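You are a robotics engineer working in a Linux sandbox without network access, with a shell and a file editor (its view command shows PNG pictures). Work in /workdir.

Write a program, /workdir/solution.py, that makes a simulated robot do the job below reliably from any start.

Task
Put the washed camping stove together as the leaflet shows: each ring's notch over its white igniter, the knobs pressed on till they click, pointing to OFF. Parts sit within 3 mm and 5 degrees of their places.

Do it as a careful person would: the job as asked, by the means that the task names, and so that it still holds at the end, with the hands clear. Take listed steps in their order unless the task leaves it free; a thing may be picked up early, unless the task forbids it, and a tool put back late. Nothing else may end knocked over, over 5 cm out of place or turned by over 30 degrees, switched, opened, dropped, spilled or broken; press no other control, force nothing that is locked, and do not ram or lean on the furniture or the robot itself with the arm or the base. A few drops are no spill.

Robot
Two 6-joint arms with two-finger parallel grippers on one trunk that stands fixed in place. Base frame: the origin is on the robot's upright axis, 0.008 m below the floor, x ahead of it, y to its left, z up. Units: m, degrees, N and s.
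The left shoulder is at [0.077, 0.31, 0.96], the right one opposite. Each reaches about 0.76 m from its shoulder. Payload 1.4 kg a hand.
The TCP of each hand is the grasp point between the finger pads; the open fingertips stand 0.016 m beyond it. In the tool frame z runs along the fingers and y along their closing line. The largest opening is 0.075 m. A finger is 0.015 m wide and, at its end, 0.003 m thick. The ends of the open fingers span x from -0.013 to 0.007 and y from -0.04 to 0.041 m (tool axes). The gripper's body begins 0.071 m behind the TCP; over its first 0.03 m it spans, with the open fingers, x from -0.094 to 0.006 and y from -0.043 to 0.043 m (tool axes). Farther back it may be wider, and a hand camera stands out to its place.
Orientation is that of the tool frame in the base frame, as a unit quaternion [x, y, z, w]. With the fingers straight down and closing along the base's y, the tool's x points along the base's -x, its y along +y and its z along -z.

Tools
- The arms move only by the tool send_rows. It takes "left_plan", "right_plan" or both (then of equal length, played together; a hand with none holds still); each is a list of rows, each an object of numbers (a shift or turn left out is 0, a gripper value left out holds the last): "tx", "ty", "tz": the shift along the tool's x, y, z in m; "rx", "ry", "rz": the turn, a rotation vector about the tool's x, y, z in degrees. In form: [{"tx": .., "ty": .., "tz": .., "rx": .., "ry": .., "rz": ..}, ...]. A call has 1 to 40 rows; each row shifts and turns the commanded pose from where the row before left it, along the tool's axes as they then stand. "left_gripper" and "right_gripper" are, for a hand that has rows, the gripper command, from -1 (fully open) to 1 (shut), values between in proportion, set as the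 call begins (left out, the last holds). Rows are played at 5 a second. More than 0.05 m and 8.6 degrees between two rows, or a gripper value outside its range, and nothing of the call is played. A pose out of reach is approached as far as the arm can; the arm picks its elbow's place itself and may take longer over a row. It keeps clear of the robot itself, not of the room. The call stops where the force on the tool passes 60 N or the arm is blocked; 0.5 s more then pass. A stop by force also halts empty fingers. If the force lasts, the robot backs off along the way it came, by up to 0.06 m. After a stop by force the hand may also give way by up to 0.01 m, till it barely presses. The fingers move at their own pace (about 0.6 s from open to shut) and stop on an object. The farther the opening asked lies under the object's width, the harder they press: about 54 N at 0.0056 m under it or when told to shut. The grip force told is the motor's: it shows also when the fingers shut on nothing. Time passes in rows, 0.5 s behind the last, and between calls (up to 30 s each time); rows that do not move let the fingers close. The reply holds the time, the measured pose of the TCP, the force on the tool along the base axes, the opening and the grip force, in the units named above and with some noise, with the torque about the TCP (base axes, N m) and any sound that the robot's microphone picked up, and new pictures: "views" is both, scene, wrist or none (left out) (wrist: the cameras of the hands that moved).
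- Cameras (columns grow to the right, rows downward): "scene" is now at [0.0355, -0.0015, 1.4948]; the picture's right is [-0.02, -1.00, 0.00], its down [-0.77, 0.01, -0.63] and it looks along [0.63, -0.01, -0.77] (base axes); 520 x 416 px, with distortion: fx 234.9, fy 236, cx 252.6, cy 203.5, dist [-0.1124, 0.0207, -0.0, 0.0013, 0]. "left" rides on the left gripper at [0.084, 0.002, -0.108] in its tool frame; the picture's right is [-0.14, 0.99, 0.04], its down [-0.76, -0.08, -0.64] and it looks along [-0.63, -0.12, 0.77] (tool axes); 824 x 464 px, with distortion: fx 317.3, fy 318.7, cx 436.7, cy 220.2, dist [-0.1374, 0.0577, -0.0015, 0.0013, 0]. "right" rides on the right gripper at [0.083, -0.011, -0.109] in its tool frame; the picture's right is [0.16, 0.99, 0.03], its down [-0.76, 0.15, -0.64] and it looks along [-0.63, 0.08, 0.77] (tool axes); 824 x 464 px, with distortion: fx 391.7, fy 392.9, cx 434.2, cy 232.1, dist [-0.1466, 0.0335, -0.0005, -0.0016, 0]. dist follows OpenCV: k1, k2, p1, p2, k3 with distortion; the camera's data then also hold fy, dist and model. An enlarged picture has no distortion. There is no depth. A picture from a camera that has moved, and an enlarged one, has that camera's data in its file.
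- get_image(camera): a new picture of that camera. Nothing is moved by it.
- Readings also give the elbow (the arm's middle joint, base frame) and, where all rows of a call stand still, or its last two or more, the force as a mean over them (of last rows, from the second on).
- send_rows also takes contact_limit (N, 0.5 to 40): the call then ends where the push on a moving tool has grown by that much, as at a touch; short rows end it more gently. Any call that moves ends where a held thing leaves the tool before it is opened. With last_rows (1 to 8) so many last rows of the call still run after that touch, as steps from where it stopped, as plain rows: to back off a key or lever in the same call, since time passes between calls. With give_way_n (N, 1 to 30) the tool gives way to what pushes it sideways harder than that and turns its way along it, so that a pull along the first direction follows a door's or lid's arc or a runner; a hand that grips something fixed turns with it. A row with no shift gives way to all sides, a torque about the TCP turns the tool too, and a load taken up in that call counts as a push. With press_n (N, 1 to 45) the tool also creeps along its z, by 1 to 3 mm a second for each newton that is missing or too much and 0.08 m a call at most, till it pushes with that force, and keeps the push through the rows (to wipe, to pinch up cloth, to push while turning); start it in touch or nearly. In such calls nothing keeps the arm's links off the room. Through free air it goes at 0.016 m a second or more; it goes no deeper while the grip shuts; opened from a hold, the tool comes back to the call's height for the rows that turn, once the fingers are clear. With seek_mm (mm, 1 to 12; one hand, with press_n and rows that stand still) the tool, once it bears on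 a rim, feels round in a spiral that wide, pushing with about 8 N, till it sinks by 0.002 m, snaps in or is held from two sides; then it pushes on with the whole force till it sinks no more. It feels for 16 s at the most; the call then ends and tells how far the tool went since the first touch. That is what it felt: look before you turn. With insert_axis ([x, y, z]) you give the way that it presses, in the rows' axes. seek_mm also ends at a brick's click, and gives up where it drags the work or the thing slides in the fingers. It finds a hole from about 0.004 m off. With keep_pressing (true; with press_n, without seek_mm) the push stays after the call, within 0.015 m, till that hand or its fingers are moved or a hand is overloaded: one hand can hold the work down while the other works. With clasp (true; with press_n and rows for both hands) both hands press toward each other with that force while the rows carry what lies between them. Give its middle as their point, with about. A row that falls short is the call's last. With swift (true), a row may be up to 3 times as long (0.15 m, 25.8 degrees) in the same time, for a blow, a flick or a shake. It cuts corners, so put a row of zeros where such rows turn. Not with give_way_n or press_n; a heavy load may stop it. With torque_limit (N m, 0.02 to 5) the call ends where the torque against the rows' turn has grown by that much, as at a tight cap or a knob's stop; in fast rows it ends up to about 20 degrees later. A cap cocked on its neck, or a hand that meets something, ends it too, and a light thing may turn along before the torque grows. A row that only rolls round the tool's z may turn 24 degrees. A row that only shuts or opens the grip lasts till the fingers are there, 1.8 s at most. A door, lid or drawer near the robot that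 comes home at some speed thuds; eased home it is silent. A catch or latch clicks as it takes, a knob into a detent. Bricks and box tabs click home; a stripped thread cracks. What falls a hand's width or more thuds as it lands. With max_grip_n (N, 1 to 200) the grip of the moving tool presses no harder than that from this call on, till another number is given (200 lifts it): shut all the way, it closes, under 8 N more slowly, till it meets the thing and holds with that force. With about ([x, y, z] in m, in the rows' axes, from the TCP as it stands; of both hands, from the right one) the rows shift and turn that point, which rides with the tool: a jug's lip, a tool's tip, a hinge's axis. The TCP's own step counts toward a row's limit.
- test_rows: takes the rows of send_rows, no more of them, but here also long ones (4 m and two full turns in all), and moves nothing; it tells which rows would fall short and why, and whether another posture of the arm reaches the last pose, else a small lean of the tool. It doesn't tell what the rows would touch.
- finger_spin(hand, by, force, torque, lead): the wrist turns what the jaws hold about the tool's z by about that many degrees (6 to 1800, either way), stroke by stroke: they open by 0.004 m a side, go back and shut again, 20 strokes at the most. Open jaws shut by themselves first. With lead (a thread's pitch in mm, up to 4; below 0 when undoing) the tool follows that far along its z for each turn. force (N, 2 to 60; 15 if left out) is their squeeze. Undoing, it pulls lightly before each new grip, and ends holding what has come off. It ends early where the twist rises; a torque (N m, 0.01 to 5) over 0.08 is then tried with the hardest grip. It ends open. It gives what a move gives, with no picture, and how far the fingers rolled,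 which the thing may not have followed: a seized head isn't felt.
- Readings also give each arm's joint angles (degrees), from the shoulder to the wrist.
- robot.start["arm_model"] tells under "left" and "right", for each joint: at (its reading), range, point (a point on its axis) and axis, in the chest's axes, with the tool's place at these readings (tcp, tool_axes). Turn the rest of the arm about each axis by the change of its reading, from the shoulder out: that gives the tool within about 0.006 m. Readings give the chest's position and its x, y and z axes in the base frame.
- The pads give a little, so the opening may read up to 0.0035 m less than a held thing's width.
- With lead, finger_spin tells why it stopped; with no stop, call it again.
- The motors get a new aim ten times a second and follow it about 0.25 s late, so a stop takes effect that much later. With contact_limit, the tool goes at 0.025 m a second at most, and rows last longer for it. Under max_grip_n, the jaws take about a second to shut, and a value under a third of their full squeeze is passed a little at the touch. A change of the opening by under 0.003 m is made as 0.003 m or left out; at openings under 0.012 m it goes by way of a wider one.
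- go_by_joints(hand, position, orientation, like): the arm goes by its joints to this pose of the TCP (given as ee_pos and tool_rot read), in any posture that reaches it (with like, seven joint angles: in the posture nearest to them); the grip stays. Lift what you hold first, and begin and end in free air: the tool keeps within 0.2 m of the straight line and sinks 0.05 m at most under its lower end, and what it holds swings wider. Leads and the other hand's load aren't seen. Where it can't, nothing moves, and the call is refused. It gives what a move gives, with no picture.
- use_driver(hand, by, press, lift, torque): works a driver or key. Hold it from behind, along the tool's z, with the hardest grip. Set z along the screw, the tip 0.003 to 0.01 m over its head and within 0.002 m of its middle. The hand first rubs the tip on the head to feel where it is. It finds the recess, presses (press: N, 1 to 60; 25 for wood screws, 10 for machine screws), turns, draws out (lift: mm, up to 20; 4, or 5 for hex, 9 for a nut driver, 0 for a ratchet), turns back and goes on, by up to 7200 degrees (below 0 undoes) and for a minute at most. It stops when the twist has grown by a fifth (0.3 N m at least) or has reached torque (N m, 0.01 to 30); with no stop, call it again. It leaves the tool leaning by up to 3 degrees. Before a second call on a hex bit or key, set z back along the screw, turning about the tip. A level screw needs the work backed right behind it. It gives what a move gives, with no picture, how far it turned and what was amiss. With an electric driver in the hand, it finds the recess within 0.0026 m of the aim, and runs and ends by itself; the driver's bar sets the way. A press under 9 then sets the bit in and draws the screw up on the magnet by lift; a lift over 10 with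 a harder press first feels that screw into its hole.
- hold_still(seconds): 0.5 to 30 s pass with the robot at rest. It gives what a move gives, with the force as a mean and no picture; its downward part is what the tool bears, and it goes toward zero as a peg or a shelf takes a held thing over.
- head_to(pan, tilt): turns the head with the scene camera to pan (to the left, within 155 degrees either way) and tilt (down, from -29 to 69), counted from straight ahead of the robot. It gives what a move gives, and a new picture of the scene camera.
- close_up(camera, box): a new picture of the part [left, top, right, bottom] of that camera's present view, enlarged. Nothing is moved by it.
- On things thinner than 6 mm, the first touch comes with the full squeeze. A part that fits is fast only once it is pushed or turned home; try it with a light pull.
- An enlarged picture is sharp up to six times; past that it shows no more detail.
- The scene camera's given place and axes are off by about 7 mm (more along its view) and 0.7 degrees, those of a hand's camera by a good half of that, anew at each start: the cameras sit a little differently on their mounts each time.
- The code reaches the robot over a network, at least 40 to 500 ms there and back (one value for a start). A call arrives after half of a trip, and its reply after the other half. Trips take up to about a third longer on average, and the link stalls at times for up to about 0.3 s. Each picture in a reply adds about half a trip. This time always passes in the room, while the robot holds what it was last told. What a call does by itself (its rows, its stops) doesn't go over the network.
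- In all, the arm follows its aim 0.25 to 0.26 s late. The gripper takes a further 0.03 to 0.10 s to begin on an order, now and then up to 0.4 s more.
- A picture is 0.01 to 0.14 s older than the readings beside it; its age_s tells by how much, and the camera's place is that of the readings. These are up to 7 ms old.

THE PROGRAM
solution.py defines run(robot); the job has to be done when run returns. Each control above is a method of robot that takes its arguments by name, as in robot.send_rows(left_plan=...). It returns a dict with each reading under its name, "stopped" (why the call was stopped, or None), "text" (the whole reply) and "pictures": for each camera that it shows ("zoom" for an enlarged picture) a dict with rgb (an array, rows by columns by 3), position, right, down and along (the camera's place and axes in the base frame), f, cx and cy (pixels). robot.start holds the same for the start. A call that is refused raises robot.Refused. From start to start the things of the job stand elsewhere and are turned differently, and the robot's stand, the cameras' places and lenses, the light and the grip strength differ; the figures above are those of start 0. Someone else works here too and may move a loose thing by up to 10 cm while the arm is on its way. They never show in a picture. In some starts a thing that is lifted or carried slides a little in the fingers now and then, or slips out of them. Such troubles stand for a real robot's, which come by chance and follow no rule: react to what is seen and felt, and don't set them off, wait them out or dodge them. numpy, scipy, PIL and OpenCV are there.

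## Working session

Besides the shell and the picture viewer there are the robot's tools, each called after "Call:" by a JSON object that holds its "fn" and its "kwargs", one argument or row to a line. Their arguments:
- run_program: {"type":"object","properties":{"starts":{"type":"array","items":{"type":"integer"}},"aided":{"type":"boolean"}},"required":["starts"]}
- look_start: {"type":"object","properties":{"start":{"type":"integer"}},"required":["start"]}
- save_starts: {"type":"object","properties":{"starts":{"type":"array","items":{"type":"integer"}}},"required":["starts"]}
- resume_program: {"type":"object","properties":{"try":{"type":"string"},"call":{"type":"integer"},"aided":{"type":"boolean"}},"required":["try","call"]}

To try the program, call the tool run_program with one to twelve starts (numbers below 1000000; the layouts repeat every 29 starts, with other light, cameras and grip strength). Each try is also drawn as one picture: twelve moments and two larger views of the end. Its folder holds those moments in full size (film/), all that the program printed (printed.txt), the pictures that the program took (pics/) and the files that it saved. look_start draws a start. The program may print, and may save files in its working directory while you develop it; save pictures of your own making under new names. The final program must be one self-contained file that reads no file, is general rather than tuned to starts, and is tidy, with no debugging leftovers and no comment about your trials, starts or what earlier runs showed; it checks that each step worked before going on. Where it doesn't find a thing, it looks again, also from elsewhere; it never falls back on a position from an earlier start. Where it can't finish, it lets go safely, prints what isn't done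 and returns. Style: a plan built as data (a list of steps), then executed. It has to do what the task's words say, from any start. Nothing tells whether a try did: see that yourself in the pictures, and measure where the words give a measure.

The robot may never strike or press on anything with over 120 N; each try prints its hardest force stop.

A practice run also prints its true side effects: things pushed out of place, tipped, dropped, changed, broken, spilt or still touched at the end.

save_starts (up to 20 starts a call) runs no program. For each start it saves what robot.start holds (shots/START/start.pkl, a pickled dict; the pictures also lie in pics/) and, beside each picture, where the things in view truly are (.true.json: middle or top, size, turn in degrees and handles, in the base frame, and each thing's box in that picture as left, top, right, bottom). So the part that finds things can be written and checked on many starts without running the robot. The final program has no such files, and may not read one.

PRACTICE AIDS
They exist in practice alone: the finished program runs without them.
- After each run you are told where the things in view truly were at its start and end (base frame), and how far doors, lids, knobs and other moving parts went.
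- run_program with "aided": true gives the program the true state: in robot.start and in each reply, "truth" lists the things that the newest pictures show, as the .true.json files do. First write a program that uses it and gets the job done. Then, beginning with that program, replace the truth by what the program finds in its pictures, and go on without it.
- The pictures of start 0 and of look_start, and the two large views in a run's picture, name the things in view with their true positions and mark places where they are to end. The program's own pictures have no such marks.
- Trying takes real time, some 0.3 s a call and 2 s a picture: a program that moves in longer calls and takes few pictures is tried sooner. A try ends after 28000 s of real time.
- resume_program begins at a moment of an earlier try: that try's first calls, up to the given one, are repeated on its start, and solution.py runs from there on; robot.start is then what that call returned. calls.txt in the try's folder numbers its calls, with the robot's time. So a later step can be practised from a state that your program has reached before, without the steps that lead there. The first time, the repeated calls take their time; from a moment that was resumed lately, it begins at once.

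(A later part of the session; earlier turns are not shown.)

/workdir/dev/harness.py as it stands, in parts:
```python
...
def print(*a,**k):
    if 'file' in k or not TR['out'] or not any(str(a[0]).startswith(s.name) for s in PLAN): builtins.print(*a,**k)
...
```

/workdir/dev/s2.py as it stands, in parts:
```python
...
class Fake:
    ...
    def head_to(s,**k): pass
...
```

Call:
{"fn": "run_program", "kwargs": {
  "starts": [595,596,597,598,599,600,601,602,603,604]
}}

```text
start 595: the program ran to its end; ended at 997 s after 757 calls; force stops 0; side effects: none; picture: runs/084_start595/film.png
truly, at the start (base frame, m): medium burner ring middle [0.355, -0.284, 0.743], turned 77.0 degrees; medium burner cap middle [0.395, 0.226, 0.736], turned -172.0 degrees; pan support middle [0.463, 0.535, 0.753], turned 117.0 degrees; small burner ring middle [0.421, -0.394, 0.743], turned 123.0 degrees; small burner cap middle [0.339, -0.074, 0.736], turned -86.0 degrees; pan support middle [0.675, 0.499, 0.753], turned -21.0 degrees; large burner ring middle [0.417, 0.296, 0.743], turned -96.0 degrees; large burner cap middle [0.377, 0.044, 0.736], turned -114.0 degrees; pan support middle [0.611, -0.231, 0.753], turned 174.0 degrees; stove knob middle [0.405, 0.146, 0.743], turned -26.0 degrees; stove knob middle [0.326, -0.157, 0.743], turned -132.0 degrees; stove knob middle [0.355, -0.019, 0.743], turned -75.0 degrees; camping stove middle [0.581, 0.112, 0.769], turned -95.0 degrees
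truly, at the end (base frame, m): medium burner ring middle [0.62, 0.267, 0.798], turned -95.0 degrees; medium burner cap middle [0.619, 0.267, 0.811], turned 138.0 degrees; pan support middle [0.619, 0.267, 0.807], turned 85.0 degrees; small burner ring middle [0.604, 0.11, 0.798], turned -95.0 degrees; small burner cap middle [0.605, 0.11, 0.811], turned -16.0 degrees; pan support middle [0.605, 0.109, 0.807], turned -5.0 degrees; large burner ring middle [0.59, -0.049, 0.798], turned -95.0 degrees; large burner cap middle [0.591, -0.048, 0.811], turned -135.0 degrees; pan support middle [0.59, -0.049, 0.807], turned 175.0 degrees; stove knob middle [0.497, 0.279, 0.805], turned -95.0 degrees; stove knob middle [0.467, -0.037, 0.805], turned -95.0 degrees; stove knob middle [0.482, 0.121, 0.805], turned -96.0 degrees
The stove is put together.

start 596: the program ran to its end; ended at 1017 s after 869 calls; force stops 0; side effects: none; picture: runs/084_start596/film.png
truly, at the start (base frame, m): medium burner ring middle [0.355, -0.175, 0.751], turned -64.0 degrees; medium burner cap middle [0.31, 0.215, 0.744], turned 51.0 degrees; pan support middle [0.318, 0.528, 0.762], turned -160.0 degrees; small burner ring middle [0.317, 0.396, 0.751], turned 136.0 degrees; small burner cap middle [0.314, 0.046, 0.744], turned 114.0 degrees; pan support middle [0.498, 0.593, 0.762], turned 1.0 degrees; large burner ring middle [0.536, -0.208, 0.751], turned 80.0 degrees; large burner cap middle [0.458, -0.303, 0.744], turned -67.0 degrees; pan support middle [0.736, -0.274, 0.762], turned 9.0 degrees; stove knob middle [0.365, -0.022, 0.751], turned 28.0 degrees; stove knob middle [0.304, 0.15, 0.751], turned -134.0 degrees; stove knob middle [0.611,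 -0.407, 0.751], turned -85.0 degrees; camping stove middle [0.524, 0.114, 0.778], turned -81.0 degrees
truly, at the end (base frame, m): medium burner ring middle [0.523, 0.281, 0.809], turned -81.0 degrees; medium burner cap middle [0.523, 0.28, 0.822], turned 15.0 degrees; pan support middle [0.548, 0.117, 0.817], turned 99.0 degrees; small burner ring middle [0.548, 0.117, 0.809], turned -81.0 degrees; small burner cap middle [0.548, 0.117, 0.822], turned -162.0 degrees; pan support middle [0.524, 0.281, 0.817], turned 9.0 degrees; large burner ring middle [0.573, -0.046, 0.809], turned -81.0 degrees; large burner cap middle [0.572, -0.046, 0.822], turned 16.0 degrees; pan support middle [0.574, -0.046, 0.817], turned 9.0 degrees; stove knob middle [0.422, 0.098, 0.815], turned -82.0 degrees; stove knob middle [0.397, 0.261, 0.815], turned -82.0 degrees; stove knob middle [0.447, -0.065, 0.815], turned -81.0 degrees
set the pan supports into the wells: the left arm stopped in row 11 (left hand): the held thing left the tool; the commanded pose is now the measured one
The stove is put together.

start 597: the program ran to its end; ended at 1391 s after 983 calls; force stops 0; side effects: none; picture: runs/084_start597/film.png
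truly, at the start (base frame, m): medium burner ring middle [0.6, -0.283, 0.761], turned -89.0 degrees; medium burner cap middle [0.442, -0.065, 0.754], turned -120.0 degrees; pan support middle [0.398, 0.511, 0.77], turned -39.0 degrees; small burner ring middle [0.373, 0.352, 0.761], turned 95.0 degrees; small burner cap middle [0.544, -0.199, 0.754], turned -28.0 degrees; pan support middle [0.689, 0.501, 0.77], turned 15.0 degrees; large burner ring middle [0.419, 0.026, 0.761], turned -158.0 degrees; large burner cap middle [0.405, 0.263, 0.754], turned 24.0 degrees; pan support middle [0.761, -0.16, 0.77], turned 59.0 degrees; stove knob middle [0.45, -0.319, 0.761], turned 143.0 degrees; stove knob middle [0.419, 0.1, 0.761], turned -65.0 degrees; stove knob middle [0.405, 0.165, 0.761], turned -102.0 degrees; camping stove middle [0.596, 0.157, 0.784], turned -84.0 degrees
truly, at the end (base frame, m): medium burner ring middle [0.604, 0.303, 0.811], turned -84.0 degrees; medium burner cap middle [0.603, 0.303, 0.822], turned -100.0 degrees; pan support middle [0.604, 0.303, 0.819], turned -85.0 degrees; small burner ring middle [0.618, 0.158, 0.811], turned -84.0 degrees; small burner cap middle [0.618, 0.158, 0.822], turned 22.0 degrees; pan support middle [0.617, 0.159, 0.819], turned 5.0 degrees; large burner ring middle [0.632, 0.015, 0.811], turned -83.0 degrees; large burner cap middle [0.631, 0.015, 0.822], turned -60.0 degrees; pan support middle [0.632, 0.014, 0.819], turned 96.0 degrees; stove knob middle [0.52, 0.003, 0.817], turned -84.0 degrees; stove knob middle [0.506, 0.147, 0.817], turned -84.0 degrees; stove knob middle [0.491, 0.292, 0.817], turned -84.0 degrees
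The stove is put together.

start 598: the program ran to its end; ended at 850 s after 765 calls; force stops 0; side effects: none; picture: runs/084_start598/film.png
truly, at the start (base frame, m): medium burner ring middle [0.534, -0.309, 0.76], turned -155.0 degrees; medium burner cap middle [0.342, 0.188, 0.753], turned -84.0 degrees; pan support middle [0.415, 0.482, 0.77], turned 23.0 degrees; small burner ring middle [0.347, 0.06, 0.76], turned 51.0 degrees; small burner cap middle [0.386, -0.035, 0.753], turned 128.0 degrees; pan support middle [0.685, 0.44, 0.77], turned -104.0 degrees; large burner ring middle [0.394, -0.116, 0.76], turned -172.0 degrees; large burner cap middle [0.423, -0.261, 0.753], turned 113.0 degrees; pan support middle [0.657, -0.308, 0.77], turned 24.0 degrees; stove knob middle [0.365, 0.293, 0.76], turned 153.0 degrees; stove knob middle [0.502, -0.423, 0.76], turned -51.0 degrees; stove knob middle [0.352, -0.171, 0.76], turned -168.0 degrees; camping stove middle [0.563, 0.081, 0.785], turned -87.0 degrees
truly, at the end (base frame, m): medium burner ring middle [0.578, 0.24, 0.815], turned -87.0 degrees; medium burner cap middle [0.578, 0.24, 0.827], turned -141.0 degrees; pan support middle [0.576, 0.239, 0.823], turned 3.0 degrees; small burner ring middle [0.586, 0.083, 0.815], turned -87.0 degrees; small burner cap middle [0.586, 0.083, 0.827], turned 116.0 degrees; pan support middle [0.586, 0.083, 0.823], turned -87.0 degrees; large burner ring middle [0.596, -0.075, 0.815], turned -87.0 degrees; large burner cap middle [0.595, -0.075, 0.827], turned -169.0 degrees; pan support middle [0.597, -0.073, 0.823], turned 3.0 degrees; stove knob middle [0.456, 0.232, 0.821], turned -87.0 degrees; stove knob middle [0.475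, -0.081, 0.821], turned -86.0 degrees; stove knob middle [0.465, 0.075, 0.821], turned -87.0 degrees
seat the rings with their notches over the igniters: the medium ring is not where it was
The stove is put together.

start 599: the program ran to its end; ended at 954 s after 716 calls; force stops 0; side effects: none; picture: runs/084_start599/film.png
truly, at the start (base frame, m): medium burner ring middle [0.399, -0.139, 0.761], turned 172.0 degrees; medium burner cap middle [0.371, 0.257, 0.754], turned 107.0 degrees; pan support middle [0.464, 0.495, 0.771], turned 174.0 degrees; small burner ring middle [0.422, -0.334, 0.761], turned -93.0 degrees; small burner cap middle [0.411, -0.267, 0.754], turned 152.0 degrees; pan support middle [0.692, 0.445, 0.771], turned 164.0 degrees; large burner ring middle [0.344, -0.431, 0.761], turned 3.0 degrees; large burner cap middle [0.39, 0.134, 0.754], turned 36.0 degrees; pan support middle [0.54, -0.347, 0.771], turned -168.0 degrees; stove knob middle [0.54, 0.344, 0.761], turned 51.0 degrees; stove knob middle [0.391, 0.013, 0.761], turned -133.0 degrees; stove knob middle [0.47, -0.472, 0.761], turned -16.0 degrees; camping stove middle [0.588, 0.058, 0.786], turned -92.0 degrees
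truly, at the end (base frame, m): medium burner ring middle [0.617, 0.213, 0.815], turned -92.0 degrees; medium burner cap middle [0.617, 0.214, 0.827], turned 45.0 degrees; pan support middle [0.616, 0.212, 0.823], turned 178.0 degrees; small burner ring middle [0.611, 0.058, 0.815], turned -92.0 degrees; small burner cap middle [0.61, 0.058, 0.827], turned -165.0 degrees; pan support middle [0.612, 0.058, 0.823], turned 178.0 degrees; large burner ring middle [0.605, -0.098, 0.815], turned -92.0 degrees; large burner cap middle [0.604, -0.098, 0.827], turned 19.0 degrees; pan support middle [0.604, -0.098, 0.823], turned 178.0 degrees; stove knob middle [0.497, 0.217, 0.821], turned -93.0 degrees; stove knob middle [0.491, 0.062, 0.821], turned -93.0 degrees; stove knob middle [0.485, -0.093, 0.821], turned -92.0 degrees
seat the rings with their notches over the igniters: the large ring is not where it was
The stove is put together.

start 600: the program ran to its end; ended at 896 s after 777 calls; force stops 0; side effects: none; picture: runs/084_start600/film.png
truly, at the start (base frame, m): medium burner ring middle [0.349, -0.444, 0.762], turned -10.0 degrees; medium burner cap middle [0.274, -0.281, 0.755], turned 24.0 degrees; pan support middle [0.503, 0.373, 0.772], turned -167.0 degrees; small burner ring middle [0.354, -0.381, 0.762], turned 16.0 degrees; small burner cap middle [0.38, 0.207, 0.755], turned -146.0 degrees; pan support middle [0.75, 0.405, 0.772], turned 170.0 degrees; large burner ring middle [0.498, -0.471, 0.762], turned 175.0 degrees; large burner cap middle [0.349, -0.084, 0.755], turned -116.0 degrees; pan support middle [0.626, -0.399, 0.772], turned -77.0 degrees; stove knob middle [0.626, 0.324, 0.762], turned -44.0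 degrees; stove knob middle [0.383, 0.129, 0.762], turned -37.0 degrees; stove knob middle [0.522, -0.312, 0.762], turned 15.0 degrees; camping stove middle [0.561, -0.012, 0.788], turned -101.0 degrees
truly, at the end (base frame, m): medium burner ring middle [0.617, 0.143, 0.818], turned -102.0 degrees; medium burner cap middle [0.617, 0.142, 0.831], turned 87.0 degrees; pan support middle [0.585, -0.016, 0.827], turned 168.0 degrees; small burner ring middle [0.585, -0.017, 0.818], turned -101.0 degrees; small burner cap middle [0.584, -0.017, 0.831], turned -172.0 degrees; pan support middle [0.617, 0.142, 0.827], turned 169.0 degrees; large burner ring middle [0.553, -0.175, 0.818], turned -101.0 degrees; large burner cap middle [0.553, -0.175, 0.831], turned -82.0 degrees; pan support middle [0.554, -0.175, 0.827], turned -101.0 degrees; stove knob middle [0.493, 0.167, 0.825], turned -101.0 degrees; stove knob middle [0.462, 0.008, 0.825], turned -102.0 degrees; stove knob middle [0.431, -0.151, 0.825], turned -101.0 degrees
The stove is put together.

start 601: the program ran to its end; ended at 1229 s after 928 calls; force stops 0; side effects: none; picture: runs/084_start601/film.png
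truly, at the start (base frame, m): medium burner ring middle [0.546, -0.283, 0.746], turned -63.0 degrees; medium burner cap middle [0.488, 0.142, 0.738], turned 80.0 degrees; pan support middle [0.589, 0.425, 0.756], turned 106.0 degrees; small burner ring middle [0.46, -0.36, 0.746], turned 149.0 degrees; small burner cap middle [0.493, -0.209, 0.738], turned 11.0 degrees; pan support middle [0.802, 0.351, 0.756], turned 1.0 degrees; large burner ring middle [0.495, 0.267, 0.746], turned 143.0 degrees; large burner cap middle [0.468, -0.034, 0.738], turned -96.0 degrees; pan support middle [0.707, -0.465, 0.756], turned 0.0 degrees; stove knob middle [0.513, 0.079, 0.746], turned 114.0 degrees; stove knob middle [0.678, -0.332, 0.746], turned 102.0 degrees; stove knob middle [0.503, -0.103, 0.746], turned 155.0 degrees
truly, at the end (base frame, m): medium burner ring middle [0.693, 0.185, 0.803], turned -97.0 degrees; medium burner cap middle [0.693, 0.185, 0.815], turned 102.0 degrees; pan support middle [0.694, 0.184, 0.811], turned 83.0 degrees; small burner ring middle [0.675, 0.023, 0.803], turned -97.0 degrees; small burner cap middle [0.675, 0.023, 0.815], turned 26.0 degrees; pan support middle [0.675, 0.023, 0.811], turned -7.0 degrees; large burner ring middle [0.654, -0.139, 0.803], turned -97.0 degrees; large burner cap middle [0.653, -0.139, 0.815], turned -57.0 degrees; pan support middle [0.655, -0.138, 0.811], turned -6.0 degrees; stove knob middle [0.568, 0.199, 0.809], turned -97.0 degrees; stove knob middle [0.53, -0.124, 0.809], turned -97.0 degrees; stove knob middle [0.549, 0.038, 0.809], turned -97.0 degrees
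The stove is put together.

start 602: the program ran to its end; ended at 902 s after 787 calls; force stops 0; side effects: none; picture: runs/084_start602/film.png
truly, at the start (base frame, m): medium burner ring middle [0.527, -0.231, 0.749], turned 158.0 degrees; medium burner cap middle [0.465, -0.192, 0.742], turned -13.0 degrees; pan support middle [0.477, 0.554, 0.758], turned -121.0 degrees; small burner ring middle [0.423, -0.29, 0.749], turned -80.0 degrees; small burner cap middle [0.368, 0.279, 0.742], turned -48.0 degrees; pan support middle [0.682, 0.576, 0.758], turned 31.0 degrees; large burner ring middle [0.386, 0.026, 0.749], turned -22.0 degrees; large burner cap middle [0.362, 0.091, 0.742], turned -78.0 degrees; pan support middle [0.644, -0.258, 0.758], turned -112.0 degrees; stove knob middle [0.423, -0.068, 0.749], turned -124.0 degrees; stove knob middle [0.379, 0.188, 0.749], turned 157.0 degrees; stove knob middle [0.373, 0.372, 0.749], turned -130.0 degrees; camping stove middle [0.566, 0.131, 0.772], turned -79.0 degrees
truly, at the end (base frame, m): medium burner ring middle [0.561, 0.276, 0.799], turned -79.0 degrees; medium burner cap middle [0.562, 0.276, 0.81], turned -2.0 degrees; pan support middle [0.562, 0.275, 0.806], turned -169.0 degrees; small burner ring middle [0.587, 0.134, 0.799], turned -79.0 degrees; small burner cap middle [0.587, 0.135, 0.81], turned -98.0 degrees; pan support middle [0.588, 0.135, 0.806], turned 11.0 degrees; large burner ring middle [0.613, -0.006, 0.799], turned -79.0 degrees; large burner cap middle [0.614, -0.006, 0.81], turned -83.0 degrees; pan support middle [0.613, -0.006, 0.806], turned -79.0 degrees; stove knob middle [0.505, -0.027, 0.805], turned -79.0 degrees; stove knob middle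 [0.478, 0.114, 0.805], turned -79.0 degrees; stove knob middle [0.452, 0.255, 0.805], turned -80.0 degrees
The stove is put together.

start 603: the program ran to its end; ended at 1025 s after 743 calls; force stops 0; side effects: none; picture: runs/084_start603/film.png
truly, at the start (base frame, m): medium burner ring middle [0.304, -0.355, 0.758], turned 155.0 degrees; medium burner cap middle [0.398, -0.032, 0.752], turned 25.0 degrees; pan support middle [0.471, 0.325, 0.767], turned 18.0 degrees; small burner ring middle [0.331, -0.173, 0.758], turned -131.0 degrees; small burner cap middle [0.383, -0.319, 0.752], turned -173.0 degrees; pan support middle [0.71, 0.239, 0.767], turned -73.0 degrees; large burner ring middle [0.552, -0.381, 0.758], turned -114.0 degrees; large burner cap middle [0.392, 0.114, 0.752], turned 60.0 degrees; pan support middle [0.669, -0.412, 0.767], turned -16.0 degrees; stove knob middle [0.392, 0.227, 0.758], turned -4.0 degrees; stove knob middle [0.553, 0.183, 0.758], turned -110.0 degrees; stove knob middle [0.373, -0.423, 0.758], turned -164.0 degrees; camping stove middle [0.575, -0.081, 0.781], turned -99.0 degrees
truly, at the end (base frame, m): medium burner cap middle [0.62, 0.059, 0.82], turned 2.0 degrees; pan support middle [0.618, 0.059, 0.816], turned -9.0 degrees; small burner ring middle [0.597, -0.084, 0.809], turned -99.0 degrees; small burner cap middle [0.597, -0.084, 0.82], turned -79.0 degrees; pan support middle [0.596, -0.085, 0.816], turned -99.0 degrees; large burner ring middle [0.573, -0.227, 0.809], turned -99.0 degrees; large burner cap middle [0.573, -0.227, 0.82], turned 20.0 degrees; pan support middle [0.573, -0.227, 0.816], turned -9.0 degrees; stove knob middle [0.508, 0.077, 0.814],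 turned -99.0 degrees; stove knob middle [0.485, -0.066, 0.814], turned -99.0 degrees; stove knob middle [0.462, -0.21, 0.814], turned -99.0 degrees
put the caps on the rings: the small cap is not where it was
The stove is put together.

start 604: the program ran to its end; ended at 1035 s after 726 calls; force stops 0; side effects: none; picture: runs/084_start604/film.png
truly, at the start (base frame, m): medium burner ring middle [0.531, -0.237, 0.749], turned -111.0 degrees; medium burner cap middle [0.336, -0.176, 0.742], turned 67.0 degrees; pan support middle [0.501, 0.496, 0.759], turned -2.0 degrees; small burner ring middle [0.428, -0.263, 0.749], turned -163.0 degrees; small burner cap middle [0.435, 0.372, 0.742], turned -92.0 degrees; pan support middle [0.702, 0.391, 0.759], turned 83.0 degrees; large burner ring middle [0.312, -0.266, 0.749], turned -28.0 degrees; large burner cap middle [0.388, -0.012, 0.742], turned 16.0 degrees; pan support middle [0.645, -0.393, 0.759], turned 66.0 degrees; stove knob middle [0.398, 0.223, 0.749], turned -1.0 degrees; stove knob middle [0.401, 0.063, 0.749], turned -140.0 degrees; stove knob middle [0.709, -0.255, 0.749], turned 140.0 degrees; camping stove middle [0.591, 0.055, 0.775], turned -99.0 degrees
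truly, at the end (base frame, m): medium burner ring middle [0.64, 0.21, 0.805], turned -99.0 degrees; medium burner cap middle [0.641, 0.21, 0.817], turned 118.0 degrees; pan support middle [0.64, 0.21, 0.813], turned -9.0 degrees; small burner ring middle [0.614, 0.05, 0.805], turned -99.0 degrees; small burner cap middle [0.615, 0.051, 0.817], turned 169.0 degrees; pan support middle [0.615, 0.051, 0.813], turned 81.0 degrees; large burner ring middle [0.589, -0.108, 0.805], turned -99.0 degrees; large burner cap middle [0.589, -0.107, 0.817], turned 36.0 degrees; pan support middle [0.588, -0.108, 0.813], turned 81.0 degrees; stove knob middle [0.518, 0.229, 0.811], turned -99.0 degrees; stove knob middle [0.492, 0.071, 0.811], turned -99.0 degrees; stove knob middle [0.466, -0.088, 0.811], turned -99.0 degrees
The stove is put together.
```

View /workdir/runs/084_start603/film.png

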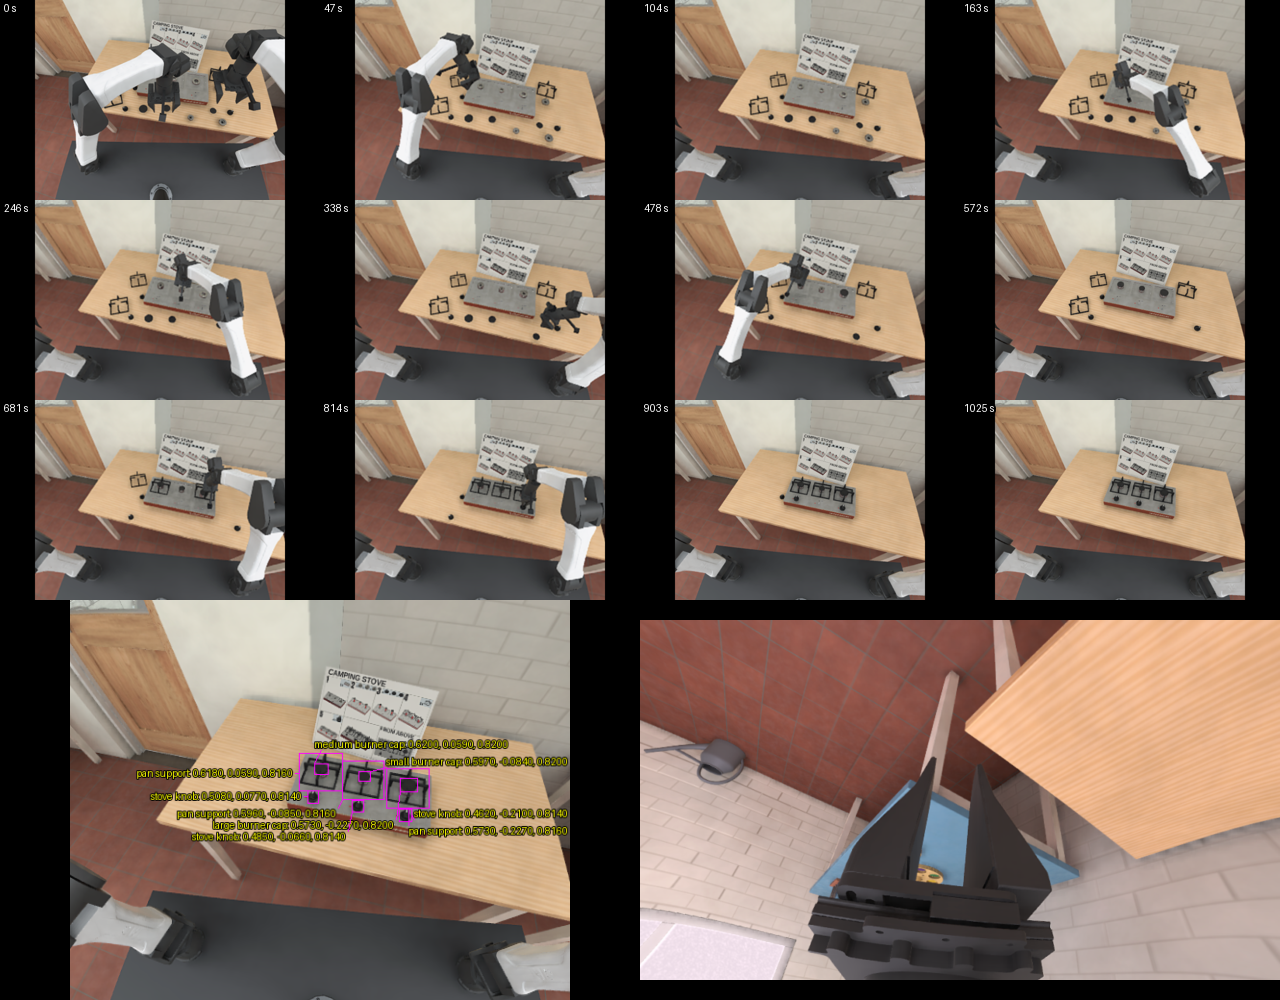

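View /workdir/runs/084_start596/film.png

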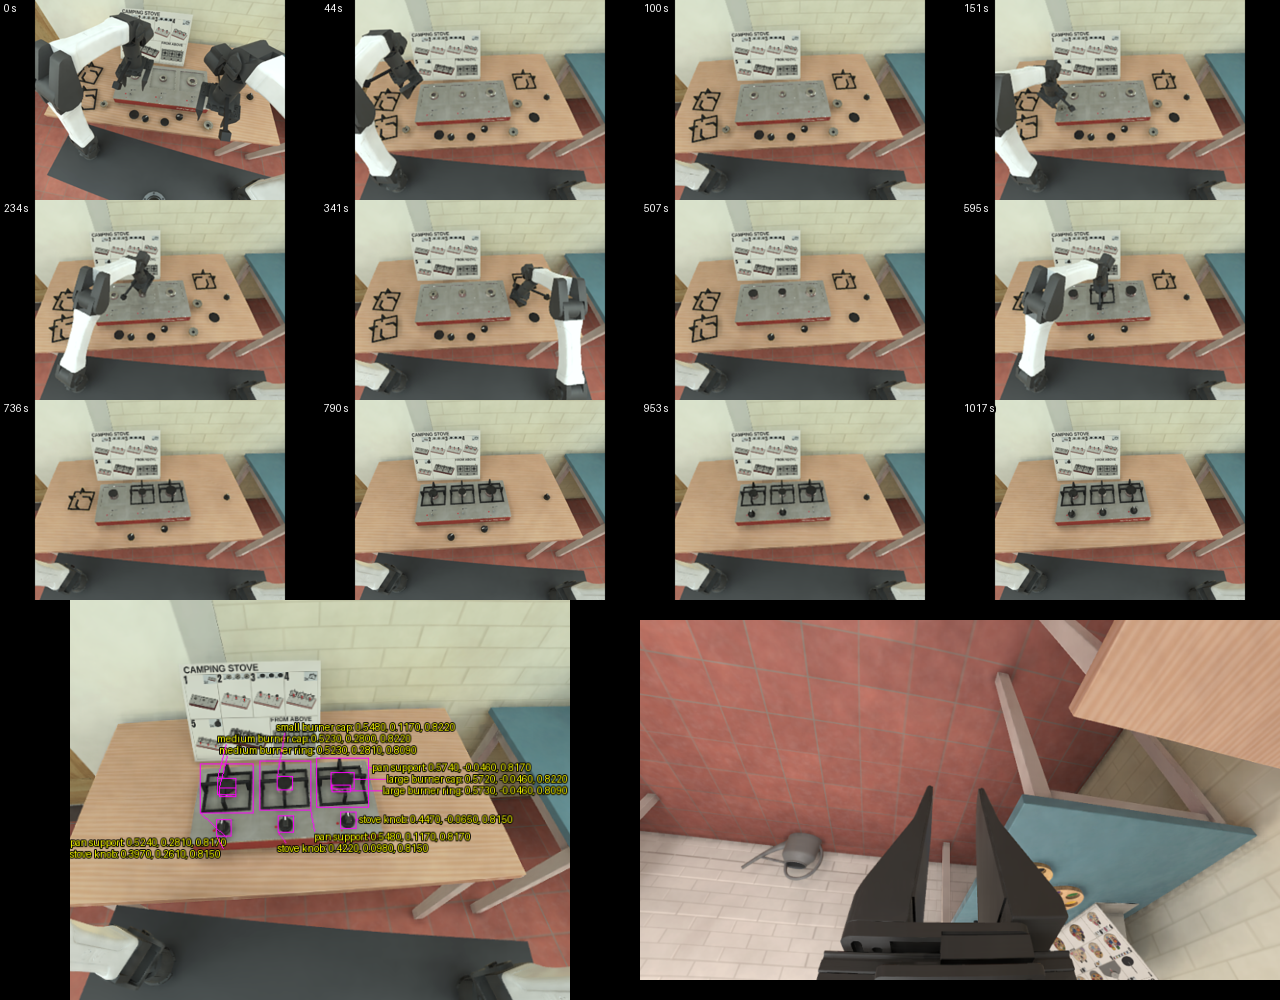

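```bash
cd /workdir; awk '{t=$2; if (NR>1 && t-p>15) print $0, "gap", t-p; p=t}' runs/084_start603/calls.txt | head -20; tail -8 runs/084_start603/calls.txt; cat > solution.py <<'E'
def run(robot):
    seen = {}
    for pan, tilt in ((0, 50), (-10, 45), (20, 40), (-30, 60), (35, 60)):
        r = robot.head_to(pan=pan, tilt=tilt)
        truth = r["truth"]
        things = truth if isinstance(truth, list) else sum((v for v in truth.values() if isinstance(v, list)), [])
        for t in things:
            if "ring" in str(t.get("name")) or "camping" in str(t.get("name")):
                seen[t["name"]] = t.get("centre"), t.get("yaw")
    print(seen)
E
```

```text
736 1012.5 s close_up
737 1021.0 s send_rows
738 1022.0 s go_by_joints
739 1022.2 s get_image
740 1022.7 s close_up
741 1023.1 s close_up
742 1023.5 s close_up
743 1024.4 s close_up
```

Call:
{"fn": "resume_program", "kwargs": {
  "try": "084_start603",
  "call": 743,
  "aided": true
}}

```text
start 603: the program ran to its end; ended at 1034 s after 5 calls; force stops 0; side effects: none; picture: runs/085_start603/film.png
truly, at the start (base frame, m): medium burner ring middle [0.304, -0.355, 0.758], turned 155.0 degrees; medium burner cap middle [0.398, -0.032, 0.752], turned 25.0 degrees; pan support middle [0.471, 0.325, 0.767], turned 18.0 degrees; small burner ring middle [0.331, -0.173, 0.758], turned -131.0 degrees; small burner cap middle [0.383, -0.319, 0.752], turned -173.0 degrees; pan support middle [0.71, 0.239, 0.767], turned -73.0 degrees; large burner ring middle [0.552, -0.381, 0.758], turned -114.0 degrees; large burner cap middle [0.392, 0.114, 0.752], turned 60.0 degrees; pan support middle [0.669, -0.412, 0.767], turned -16.0 degrees; stove knob middle [0.392, 0.227, 0.758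], turned -4.0 degrees; stove knob middle [0.553, 0.183, 0.758], turned -110.0 degrees; stove knob middle [0.373, -0.423, 0.758], turned -164.0 degrees; camping stove middle [0.575, -0.081, 0.781], turned -99.0 degrees
truly, at the end (base frame, m): medium burner ring middle [0.619, 0.059, 0.809], turned -100.0 degrees; medium burner cap middle [0.62, 0.059, 0.82], turned 2.0 degrees; pan support middle [0.618, 0.059, 0.816], turned -9.0 degrees; small burner ring middle [0.597, -0.084, 0.809], turned -99.0 degrees; small burner cap middle [0.597, -0.084, 0.82], turned -79.0 degrees; pan support middle [0.596, -0.085, 0.816], turned -99.0 degrees; large burner ring middle [0.573, -0.227, 0.809], turned -99.0 degrees; large burner cap middle [0.573, -0.227, 0.82], turned 20.0 degrees; pan support middle [0.573, -0.227, 0.816], turned -9.0 degrees; stove knob middle [0.508, 0.077, 0.814], turned -99.0 degrees; stove knob middle [0.485, -0.066, 0.814], turned -99.0 degrees; stove knob middle [0.462, -0.21, 0.814], turned -99.0 degrees
{'medium burner ring': ([0.619, 0.059, 0.809], -100.0), 'small burner ring': ([0.597, -0.084, 0.809], -99.0), 'large burner ring': ([0.573, -0.227, 0.809], -99.0)}
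```

```bash
cd /workdir; cp dev/final_084.py solution.py; md5sum solution.py
```

```text
eed9eb08f2bbba972f901b8682269589  solution.py
```

Call:
{"fn": "run_program", "kwargs": {
  "starts": [605,606,607,608,609,610,611,612,613,614]
}}

```text
start 605: the program ran to its end; ended at 1406 s after 855 calls; force stops 0; side effects: none; picture: runs/086_start605/film.png
truly, at the start (base frame, m): medium burner ring middle [0.304, 0.278, 0.751], turned 107.0 degrees; medium burner cap middle [0.371, -0.15, 0.744], turned 135.0 degrees; pan support middle [0.385, 0.615, 0.761], turned 179.0 degrees; small burner ring middle [0.347, -0.003, 0.751], turned 39.0 degrees; small burner cap middle [0.3, 0.374, 0.744], turned -79.0 degrees; pan support middle [0.639, 0.578, 0.761], turned 98.0 degrees; large burner ring middle [0.438, -0.302, 0.751], turned 88.0 degrees; large burner cap middle [0.328, 0.081, 0.744], turned -45.0 degrees; pan support middle [0.648, -0.145, 0.761], turned -27.0 degrees; stove knob middle [0.298, 0.434, 0.751], turned 113.0 degrees; stove knob middle [0.319, -0.109, 0.751], turned 71.0 degrees; stove knob middle [0.457, -0.081, 0.751], turned 104.0 degrees; camping stove middle [0.529, 0.23, 0.776], turned -86.0 degrees
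truly, at the end (base frame, m): medium burner ring middle [0.542, 0.39, 0.806], turned -86.0 degrees; medium burner cap middle [0.543, 0.39, 0.818], turned -161.0 degrees; pan support middle [0.541, 0.389, 0.814], turned -176.0 degrees; small burner ring middle [0.553, 0.231, 0.806], turned -87.0 degrees; small burner cap middle [0.552, 0.231, 0.818], turned 164.0 degrees; pan support middle [0.552, 0.232, 0.814], turned 94.0 degrees; large burner ring middle [0.564, 0.073, 0.806], turned -87.0 degrees; large burner cap middle [0.564, 0.072, 0.818], turned -102.0 degrees; pan support middle [0.563, 0.073, 0.814], turned 4.0 degrees; stove knob middle [0.419, 0.381, 0.812], turned -86.0 degrees; stove knob middle [0.441, 0.064, 0.812], turned -86.0 degrees; stove knob middle [0.43, 0.223, 0.812], turned -86.0 degrees
press the knobs on, pointing to OFF: the right arm stopped in row 16 (right hand): the held thing left the tool; the commanded pose is now the measured one
The stove is put together.

start 606: the program ran to its end; ended at 1342 s after 955 calls; force stops 0; side effects: none; picture: runs/086_start606/film.png
truly, at the start (base frame, m): medium burner ring middle [0.421, 0.028, 0.744], turned 84.0 degrees; medium burner cap middle [0.582, -0.278, 0.737], turned 3.0 degrees; pan support middle [0.412, 0.574, 0.754], turned 164.0 degrees; small burner ring middle [0.441, -0.036, 0.744], turned 79.0 degrees; small burner cap middle [0.405, 0.325, 0.737], turned -161.0 degrees; pan support middle [0.641, 0.615, 0.754], turned -14.0 degrees; large burner ring middle [0.458, -0.171, 0.744], turned 75.0 degrees; large burner cap middle [0.429, 0.119, 0.737], turned -91.0 degrees; pan support middle [0.763, -0.123, 0.754], turned 106.0 degrees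; stove knob middle [0.409, 0.38, 0.744], turned -117.0 degrees; stove knob middle [0.447, 0.227, 0.744], turned 169.0 degrees; stove knob middle [0.569, -0.154, 0.744], turned 88.0 degrees; camping stove middle [0.63, 0.214, 0.769], turned -85.0 degrees
truly, at the end (base frame, m): medium burner ring middle [0.638, 0.37, 0.798], turned -84.0 degrees; medium burner cap middle [0.637, 0.37, 0.81], turned 54.0 degrees; pan support middle [0.652, 0.217, 0.806], turned -175.0 degrees; small burner ring middle [0.653, 0.216, 0.798], turned -86.0 degrees; small burner cap middle [0.653, 0.215, 0.81], turned 115.0 degrees; pan support middle [0.639, 0.37, 0.806], turned 5.0 degrees; large burner ring middle [0.667, 0.062, 0.798], turned -84.0 degrees; large burner cap middle [0.667, 0.062, 0.81], turned -145.0 degrees; pan support middle [0.666, 0.061, 0.806], turned 95.0 degrees; stove knob middle [0.519, 0.359, 0.805], turned -85.0 degrees; stove knob middle [0.533, 0.205, 0.805], turned -84.0 degrees; stove knob middle [0.548, 0.051, 0.805], turned -85.0 degrees
The stove is put together.

start 607: the program ran to its end; ended at 1307 s after 935 calls; force stops 0; side effects: none; picture: runs/086_start607/film.png
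truly, at the start (base frame, m): medium burner ring middle [0.35, -0.303, 0.748], turned 166.0 degrees; medium burner cap middle [0.361, 0.129, 0.741], turned -45.0 degrees; pan support middle [0.521, 0.48, 0.759], turned -1.0 degrees; small burner ring middle [0.313, -0.395, 0.748], turned -106.0 degrees; small burner cap middle [0.6, -0.355, 0.741], turned 27.0 degrees; pan support middle [0.689, 0.311, 0.759], turned -38.0 degrees; large burner ring middle [0.323, -0.208, 0.748], turned -157.0 degrees; large burner cap middle [0.402, 0.204, 0.741], turned -104.0 degrees; pan support middle [0.638, -0.47, 0.759], turned 174.0 degrees; stove knob middle [0.515, 0.304, 0.748], turned 63.0 degrees; stove knob middle [0.33, -0.067, 0.748], turned -180.0 degrees; stove knob middle [0.507, -0.35, 0.748], turned 21.0 degrees; camping stove middle [0.557, -0.039, 0.774], turned -102.0 degrees
truly, at the end (base frame, m): medium burner ring middle [0.616, 0.115, 0.805], turned -102.0 degrees; medium burner cap middle [0.616, 0.115, 0.818], turned -87.0 degrees; pan support middle [0.614, 0.115, 0.813], turned -12.0 degrees; small burner ring middle [0.58, -0.045, 0.805], turned -102.0 degrees; small burner cap middle [0.58, -0.046, 0.818], turned 60.0 degrees; pan support middle [0.58, -0.044, 0.813], turned -12.0 degrees; large burner ring middle [0.546, -0.204, 0.805], turned -102.0 degrees; large burner cap middle [0.547, -0.204, 0.818], turned -132.0 degrees; pan support middle [0.546, -0.205, 0.813], turned 168.0 degrees; stove knob middle [0.492, 0.142, 0.812], turned -102.0 degrees; stove knob middle [0.457, -0.018, 0.812], turned -102.0 degrees; stove knob middle [0.422, -0.177, 0.812], turned -103.0 degrees
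seat the rings with their notches over the igniters: the right arm stopped in row 12 (right hand): the held thing left the tool; the commanded pose is now the measured one
set the pan supports into the wells: the right arm stopped in row 3 (right hand): the held thing left the tool; the commanded pose is now the measured one
The stove is put together.

start 608: the program ran to its end; ended at 807 s after 652 calls; force stops 0; side effects: none; picture: runs/086_start608/film.png
truly, at the start (base frame, m): medium burner ring middle [0.35, 0.153, 0.748], turned 146.0 degrees; medium burner cap middle [0.333, -0.001, 0.741], turned -151.0 degrees; pan support middle [0.449, 0.521, 0.758], turned 115.0 degrees; small burner ring middle [0.484, -0.212, 0.748], turned -57.0 degrees; small burner cap middle [0.34, 0.251, 0.741], turned -87.0 degrees; pan support middle [0.644, 0.476, 0.758], turned -31.0 degrees; large burner ring middle [0.514, -0.373, 0.748], turned -21.0 degrees; large burner cap middle [0.373, -0.145, 0.741], turned -57.0 degrees; pan support middle [0.651, -0.335, 0.758], turned 172.0 degrees; stove knob middle [0.525, 0.412, 0.748], turned 180.0 degrees; stove knob middle [0.335, 0.069, 0.748], turned -149.0 degrees; stove knob middle [0.355, -0.374, 0.748], turned -34.0 degrees; camping stove middle [0.56, 0.071, 0.774], turned -88.0 degrees
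truly, at the end (base frame, m): medium burner ring middle [0.578, 0.228, 0.803], turned -88.0 degrees; medium burner cap middle [0.577, 0.228, 0.815], turned -165.0 degrees; pan support middle [0.579, 0.228, 0.811], turned 92.0 degrees; small burner ring middle [0.583, 0.071, 0.803], turned -89.0 degrees; small burner cap middle [0.583, 0.07, 0.815], turned -25.0 degrees; pan support middle [0.584, 0.072, 0.811], turned 2.0 degrees; large burner ring middle [0.587, -0.086, 0.803], turned -88.0 degrees; large burner cap middle [0.586, -0.086, 0.815], turned -11.0 degrees; pan support middle [0.587, -0.085, 0.811], turned -178.0 degrees; stove knob middle [0.456, 0.225, 0.809], turned -88.0 degrees; stove knob middle [0.461, 0.068, 0.809], turned -88.0 degrees; stove knob middle [0.466, -0.089, 0.809], turned -88.0 degrees
The stove is put together.

start 609: the program ran to its end; ended at 1506 s after 899 calls; force stops 0; side effects: none; picture: runs/086_start609/film.png
truly, at the start (base frame, m): medium burner ring middle [0.492, 0.27, 0.76], turned -93.0 degrees; medium burner cap middle [0.449, 0.019, 0.753], turned -111.0 degrees; pan support middle [0.608, 0.555, 0.769], turned -28.0 degrees; small burner ring middle [0.549, -0.299, 0.76], turned -165.0 degrees; small burner cap middle [0.405, -0.358, 0.753], turned 18.0 degrees; pan support middle [0.744, 0.464, 0.769], turned 139.0 degrees; large burner ring middle [0.487, -0.423, 0.76], turned 15.0 degrees; large burner cap middle [0.452, 0.11, 0.753], turned -72.0 degrees; pan support middle [0.696, -0.331, 0.769], turned 121.0 degrees; stove knob middle [0.492, 0.177, 0.76], turned 113.0 degrees; stove knob middle [0.391, -0.196, 0.76], turned -54.0 degrees; stove knob middle [0.42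, -0.095, 0.76], turned -20.0 degrees
truly, at the end (base frame, m): medium burner ring middle [0.696, 0.21, 0.812], turned -98.0 degrees; medium burner cap middle [0.696, 0.21, 0.823], turned -119.0 degrees; pan support middle [0.696, 0.21, 0.82], turned -98.0 degrees; small burner ring middle [0.675, 0.062, 0.812], turned -95.0 degrees; small burner cap middle [0.676, 0.062, 0.823], turned 99.0 degrees; pan support middle [0.675, 0.061, 0.82], turned 82.0 degrees; large burner ring middle [0.654, -0.086, 0.812], turned -98.0 degrees; large burner cap middle [0.653, -0.086, 0.823], turned -80.0 degrees; pan support middle [0.654, -0.087, 0.82], turned 82.0 degrees; stove knob middle [0.581, 0.226, 0.818], turned -98.0 degrees; stove knob middle [0.54, -0.07, 0.818], turned -98.0 degrees; stove knob middle [0.561, 0.078, 0.818], turned -98.0 degrees
seat the rings with their notches over the igniters: the medium ring is not where it was
The stove is put together.

start 610: the program ran to its end; ended at 916 s after 813 calls; force stops 0; side effects: none; picture: runs/086_start610/film.png
truly, at the start (base frame, m): medium burner ring middle [0.354, -0.348, 0.753], turned 162.0 degrees; medium burner cap middle [0.459, 0.187, 0.746], turned 78.0 degrees; pan support middle [0.596, 0.345, 0.763], turned 107.0 degrees; small burner ring middle [0.473, 0.428, 0.753], turned 25.0 degrees; small burner cap middle [0.422, -0.095, 0.746], turned -74.0 degrees; pan support middle [0.798, 0.283, 0.763], turned 94.0 degrees; large burner ring middle [0.355, -0.263, 0.753], turned 169.0 degrees; large burner cap middle [0.541, -0.463, 0.746], turned -27.0 degrees; pan support middle [0.677, -0.412, 0.763], turned 172.0 degrees; stove knob middle [0.423,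 0.133, 0.753], turned -176.0 degrees; stove knob middle [0.449, -0.323, 0.753], turned -75.0 degrees; stove knob middle [0.414, 0.047, 0.753], turned 91.0 degrees; camping stove middle [0.615, -0.021, 0.778], turned -101.0 degrees
truly, at the end (base frame, m): medium burner ring middle [0.668, 0.126, 0.806], turned -101.0 degrees; medium burner cap middle [0.668, 0.126, 0.818], turned 21.0 degrees; pan support middle [0.666, 0.125, 0.814], turned 79.0 degrees; small burner ring middle [0.638, -0.025, 0.806], turned -101.0 degrees; small burner cap middle [0.638, -0.025, 0.818], turned -26.0 degrees; pan support middle [0.637, -0.026, 0.814], turned 79.0 degrees; large burner ring middle [0.608, -0.177, 0.806], turned -101.0 degrees; large burner cap middle [0.608, -0.177, 0.818], turned 21.0 degrees; pan support middle [0.607, -0.177, 0.814], turned 169.0 degrees; stove knob middle [0.55, 0.149, 0.813], turned -101.0 degrees; stove knob middle [0.49, -0.154, 0.813], turned -101.0 degrees; stove knob middle [0.52, -0.002, 0.813], turned -101.0 degrees
seat the rings with their notches over the igniters: the medium ring is not where it was
The stove is put together.

start 611: the program ran to its end; ended at 946 s after 834 calls; force stops 0; side effects: none; picture: runs/086_start611/film.png
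truly, at the start (base frame, m): medium burner ring middle [0.414, -0.066, 0.745], turned 67.0 degrees; medium burner cap middle [0.393, 0.188, 0.737], turned 2.0 degrees; pan support middle [0.442, 0.634, 0.756], turned -179.0 degrees; small burner ring middle [0.429, -0.163, 0.745], turned 171.0 degrees; small burner cap middle [0.458, -0.312, 0.737], turned 43.0 degrees; pan support middle [0.66, 0.648, 0.756], turned 26.0 degrees; large burner ring middle [0.521, -0.162, 0.745], turned 20.0 degrees; large burner cap middle [0.397, 0.304, 0.737], turned -139.0 degrees; pan support middle [0.695, -0.118, 0.756], turned -71.0 degrees; stove knob middle [0.434, 0.499, 0.745], turned -21.0 degrees; stove knob middle [0.409, 0.09, 0.745], turned -85.0 degrees; stove knob middle [0.652, -0.249, 0.745], turned 137.0 degrees; camping stove middle [0.608, 0.206, 0.772], turned -87.0 degrees
truly, at the end (base frame, m): medium burner ring middle [0.623, 0.374, 0.803], turned -87.0 degrees; medium burner cap middle [0.623, 0.374, 0.816], turned -40.0 degrees; pan support middle [0.633, 0.207, 0.812], turned -177.0 degrees; small burner ring middle [0.632, 0.207, 0.803], turned -89.0 degrees; small burner cap middle [0.632, 0.206, 0.816], turned 135.0 degrees; pan support middle [0.624, 0.373, 0.812], turned 3.0 degrees; large burner ring middle [0.641, 0.04, 0.803], turned -88.0 degrees; large burner cap middle [0.641, 0.04, 0.816], turned 134.0 degrees; pan support middle [0.642, 0.04, 0.812], turned -87.0 degrees; stove knob middle [0.494, 0.367, 0.81], turned -87.0 degrees; stove knob middle [0.503, 0.2, 0.81], turned -88.0 degrees; stove knob middle [0.512, 0.033, 0.81], turned -87.0 degrees
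seat the rings with their notches over the igniters: the large ring is not where it was
The stove is put together.

start 612: the program ran to its end; ended at 1036 s after 898 calls; force stops 0; side effects: none; picture: runs/086_start612/film.png
truly, at the start (base frame, m): medium burner ring middle [0.496, 0.155, 0.744], turned -15.0 degrees; medium burner cap middle [0.449, 0.216, 0.737], turned 50.0 degrees; pan support middle [0.458, 0.541, 0.755], turned -141.0 degrees; small burner ring middle [0.67, -0.283, 0.744], turned 129.0 degrees; small burner cap middle [0.514, 0.049, 0.737], turned -139.0 degrees; pan support middle [0.658, 0.594, 0.755], turned -80.0 degrees; large burner ring middle [0.535, -0.145, 0.744], turned -57.0 degrees; large burner cap middle [0.494, -0.033, 0.737], turned -71.0 degrees; pan support middle [0.738, -0.108, 0.755], turned 65.0 degrees; stove knob middle [0.442, 0.322, 0.744], turned -29.0 degrees; stove knob middle [0.628, -0.219, 0.744], turned 53.0 degrees; stove knob middle [0.46, 0.062, 0.744], turned 136.0 degrees
truly, at the end (base frame, m): medium burner ring middle [0.648, 0.368, 0.801], turned -84.0 degrees; medium burner cap middle [0.648, 0.367, 0.814], turned 25.0 degrees; pan support middle [0.663, 0.206, 0.81], turned -175.0 degrees; small burner ring middle [0.662, 0.206, 0.801], turned -85.0 degrees; small burner cap middle [0.661, 0.206, 0.814], turned -126.0 degrees; pan support middle [0.647, 0.368, 0.81], turned -85.0 degrees; large burner ring middle [0.677, 0.043, 0.801], turned -85.0 degrees; large burner cap middle [0.676, 0.044, 0.814], turned -100.0 degrees; pan support middle [0.678, 0.043, 0.81], turned 5.0 degrees; stove knob middle [0.521, 0.357, 0.808], turned -85.0 degrees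; stove knob middle [0.551, 0.031, 0.808], turned -85.0 degrees; stove knob middle [0.536, 0.194, 0.808], turned -85.0 degrees
seat the rings with their notches over the igniters: the small ring is not where it was
set the pan supports into the wells: the fingers have not closed squarely on the support
The stove is put together.

start 613: the program ran to its end; ended at 960 s after 812 calls; force stops 0; side effects: none; picture: runs/086_start613/film.png
truly, at the start (base frame, m): medium burner ring middle [0.334, -0.265, 0.754], turned 37.0 degrees; medium burner cap middle [0.51, 0.167, 0.747], turned 154.0 degrees; pan support middle [0.56, 0.371, 0.764], turned -86.0 degrees; small burner ring middle [0.541, -0.566, 0.754], turned 174.0 degrees; small burner cap middle [0.395, -0.367, 0.747], turned -106.0 degrees; pan support middle [0.727, 0.28, 0.764], turned -175.0 degrees; large burner ring middle [0.41, -0.57, 0.754], turned -110.0 degrees; large burner cap middle [0.448, 0.023, 0.747], turned -166.0 degrees; pan support middle [0.547, -0.441, 0.764], turned 171.0 degrees; stove knob middle [0.586, 0.202, 0.754], turned -48.0 degrees; stove knob middle [0.515, 0.225, 0.754], turned -34.0 degrees; stove knob middle [0.392, -0.19, 0.754], turned -18.0 degrees
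truly, at the end (base frame, m): medium burner ring middle [0.679, 0.049, 0.807], turned -103.0 degrees; medium burner cap middle [0.679, 0.049, 0.819], turned 94.0 degrees; pan support middle [0.679, 0.048, 0.815], turned -104.0 degrees; small burner cap middle [0.641, -0.101, 0.819], turned -15.0 degrees; pan support middle [0.642, -0.099, 0.815], turned 166.0 degrees; large burner ring middle [0.605, -0.248, 0.807], turned -104.0 degrees; large burner cap middle [0.605, -0.249, 0.819], turned 179.0 degrees; pan support middle [0.606, -0.249, 0.815], turned 167.0 degrees; stove knob middle [0.527, -0.072, 0.813], turned -103.0 degrees; stove knob middle [0.564, 0.077, 0.813], turned -104.0 degrees; stove knob middle [0.491, -0.22, 0.813], turned -103.0 degrees
seat the rings with their notches over the igniters: the medium ring is not where it was
The stove is put together.

start 614: the program ran to its end; ended at 841 s after 745 calls; force stops 0; side effects: none; picture: runs/086_start614/film.png
truly, at the start (base frame, m): medium burner ring middle [0.535, -0.291, 0.754], turned 179.0 degrees; medium burner cap middle [0.352, 0.496, 0.746], turned -176.0 degrees; pan support middle [0.499, 0.655, 0.764], turned 12.0 degrees; small burner ring middle [0.405, 0.064, 0.754], turned -39.0 degrees; small burner cap middle [0.41, -0.002, 0.746], turned 77.0 degrees; pan support middle [0.663, 0.691, 0.764], turned -166.0 degrees; large burner ring middle [0.462, -0.154, 0.754], turned 1.0 degrees; large burner cap middle [0.411, 0.179, 0.746], turned 142.0 degrees; pan support middle [0.709, -0.172, 0.764], turned -6.0 degrees; stove knob middle [0.514, 0.525, 0.754], turned -23.0 degrees; stove knob middle [0.368, 0.391, 0.754], turned -2.0 degrees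; stove knob middle [0.446, -0.067, 0.754], turned -168.0 degrees; camping stove middle [0.596, 0.221, 0.781], turned -76.0 degrees
truly, at the end (base frame, m): medium burner ring middle [0.58, 0.39, 0.812], turned -76.0 degrees; medium burner cap middle [0.58, 0.389, 0.825], turned -132.0 degrees; pan support middle [0.58, 0.391, 0.821], turned 14.0 degrees; small burner ring middle [0.62, 0.228, 0.812], turned -76.0 degrees; small burner cap middle [0.621, 0.228, 0.825], turned 76.0 degrees; pan support middle [0.621, 0.228, 0.821], turned -166.0 degrees; large burner ring middle [0.661, 0.065, 0.812], turned -76.0 degrees; large burner cap middle [0.66, 0.065, 0.825], turned 81.0 degrees; pan support middle [0.661, 0.065, 0.821], turned 14.0 degrees; stove knob middle [0.454, 0.358, 0.819], turned -77.0 degrees; stove knob middle [0.495, 0.196, 0.819], turned -76.0 degrees; stove knob middle [0.535, 0.033, 0.819], turned -76.0 degrees
The stove is put together.
```

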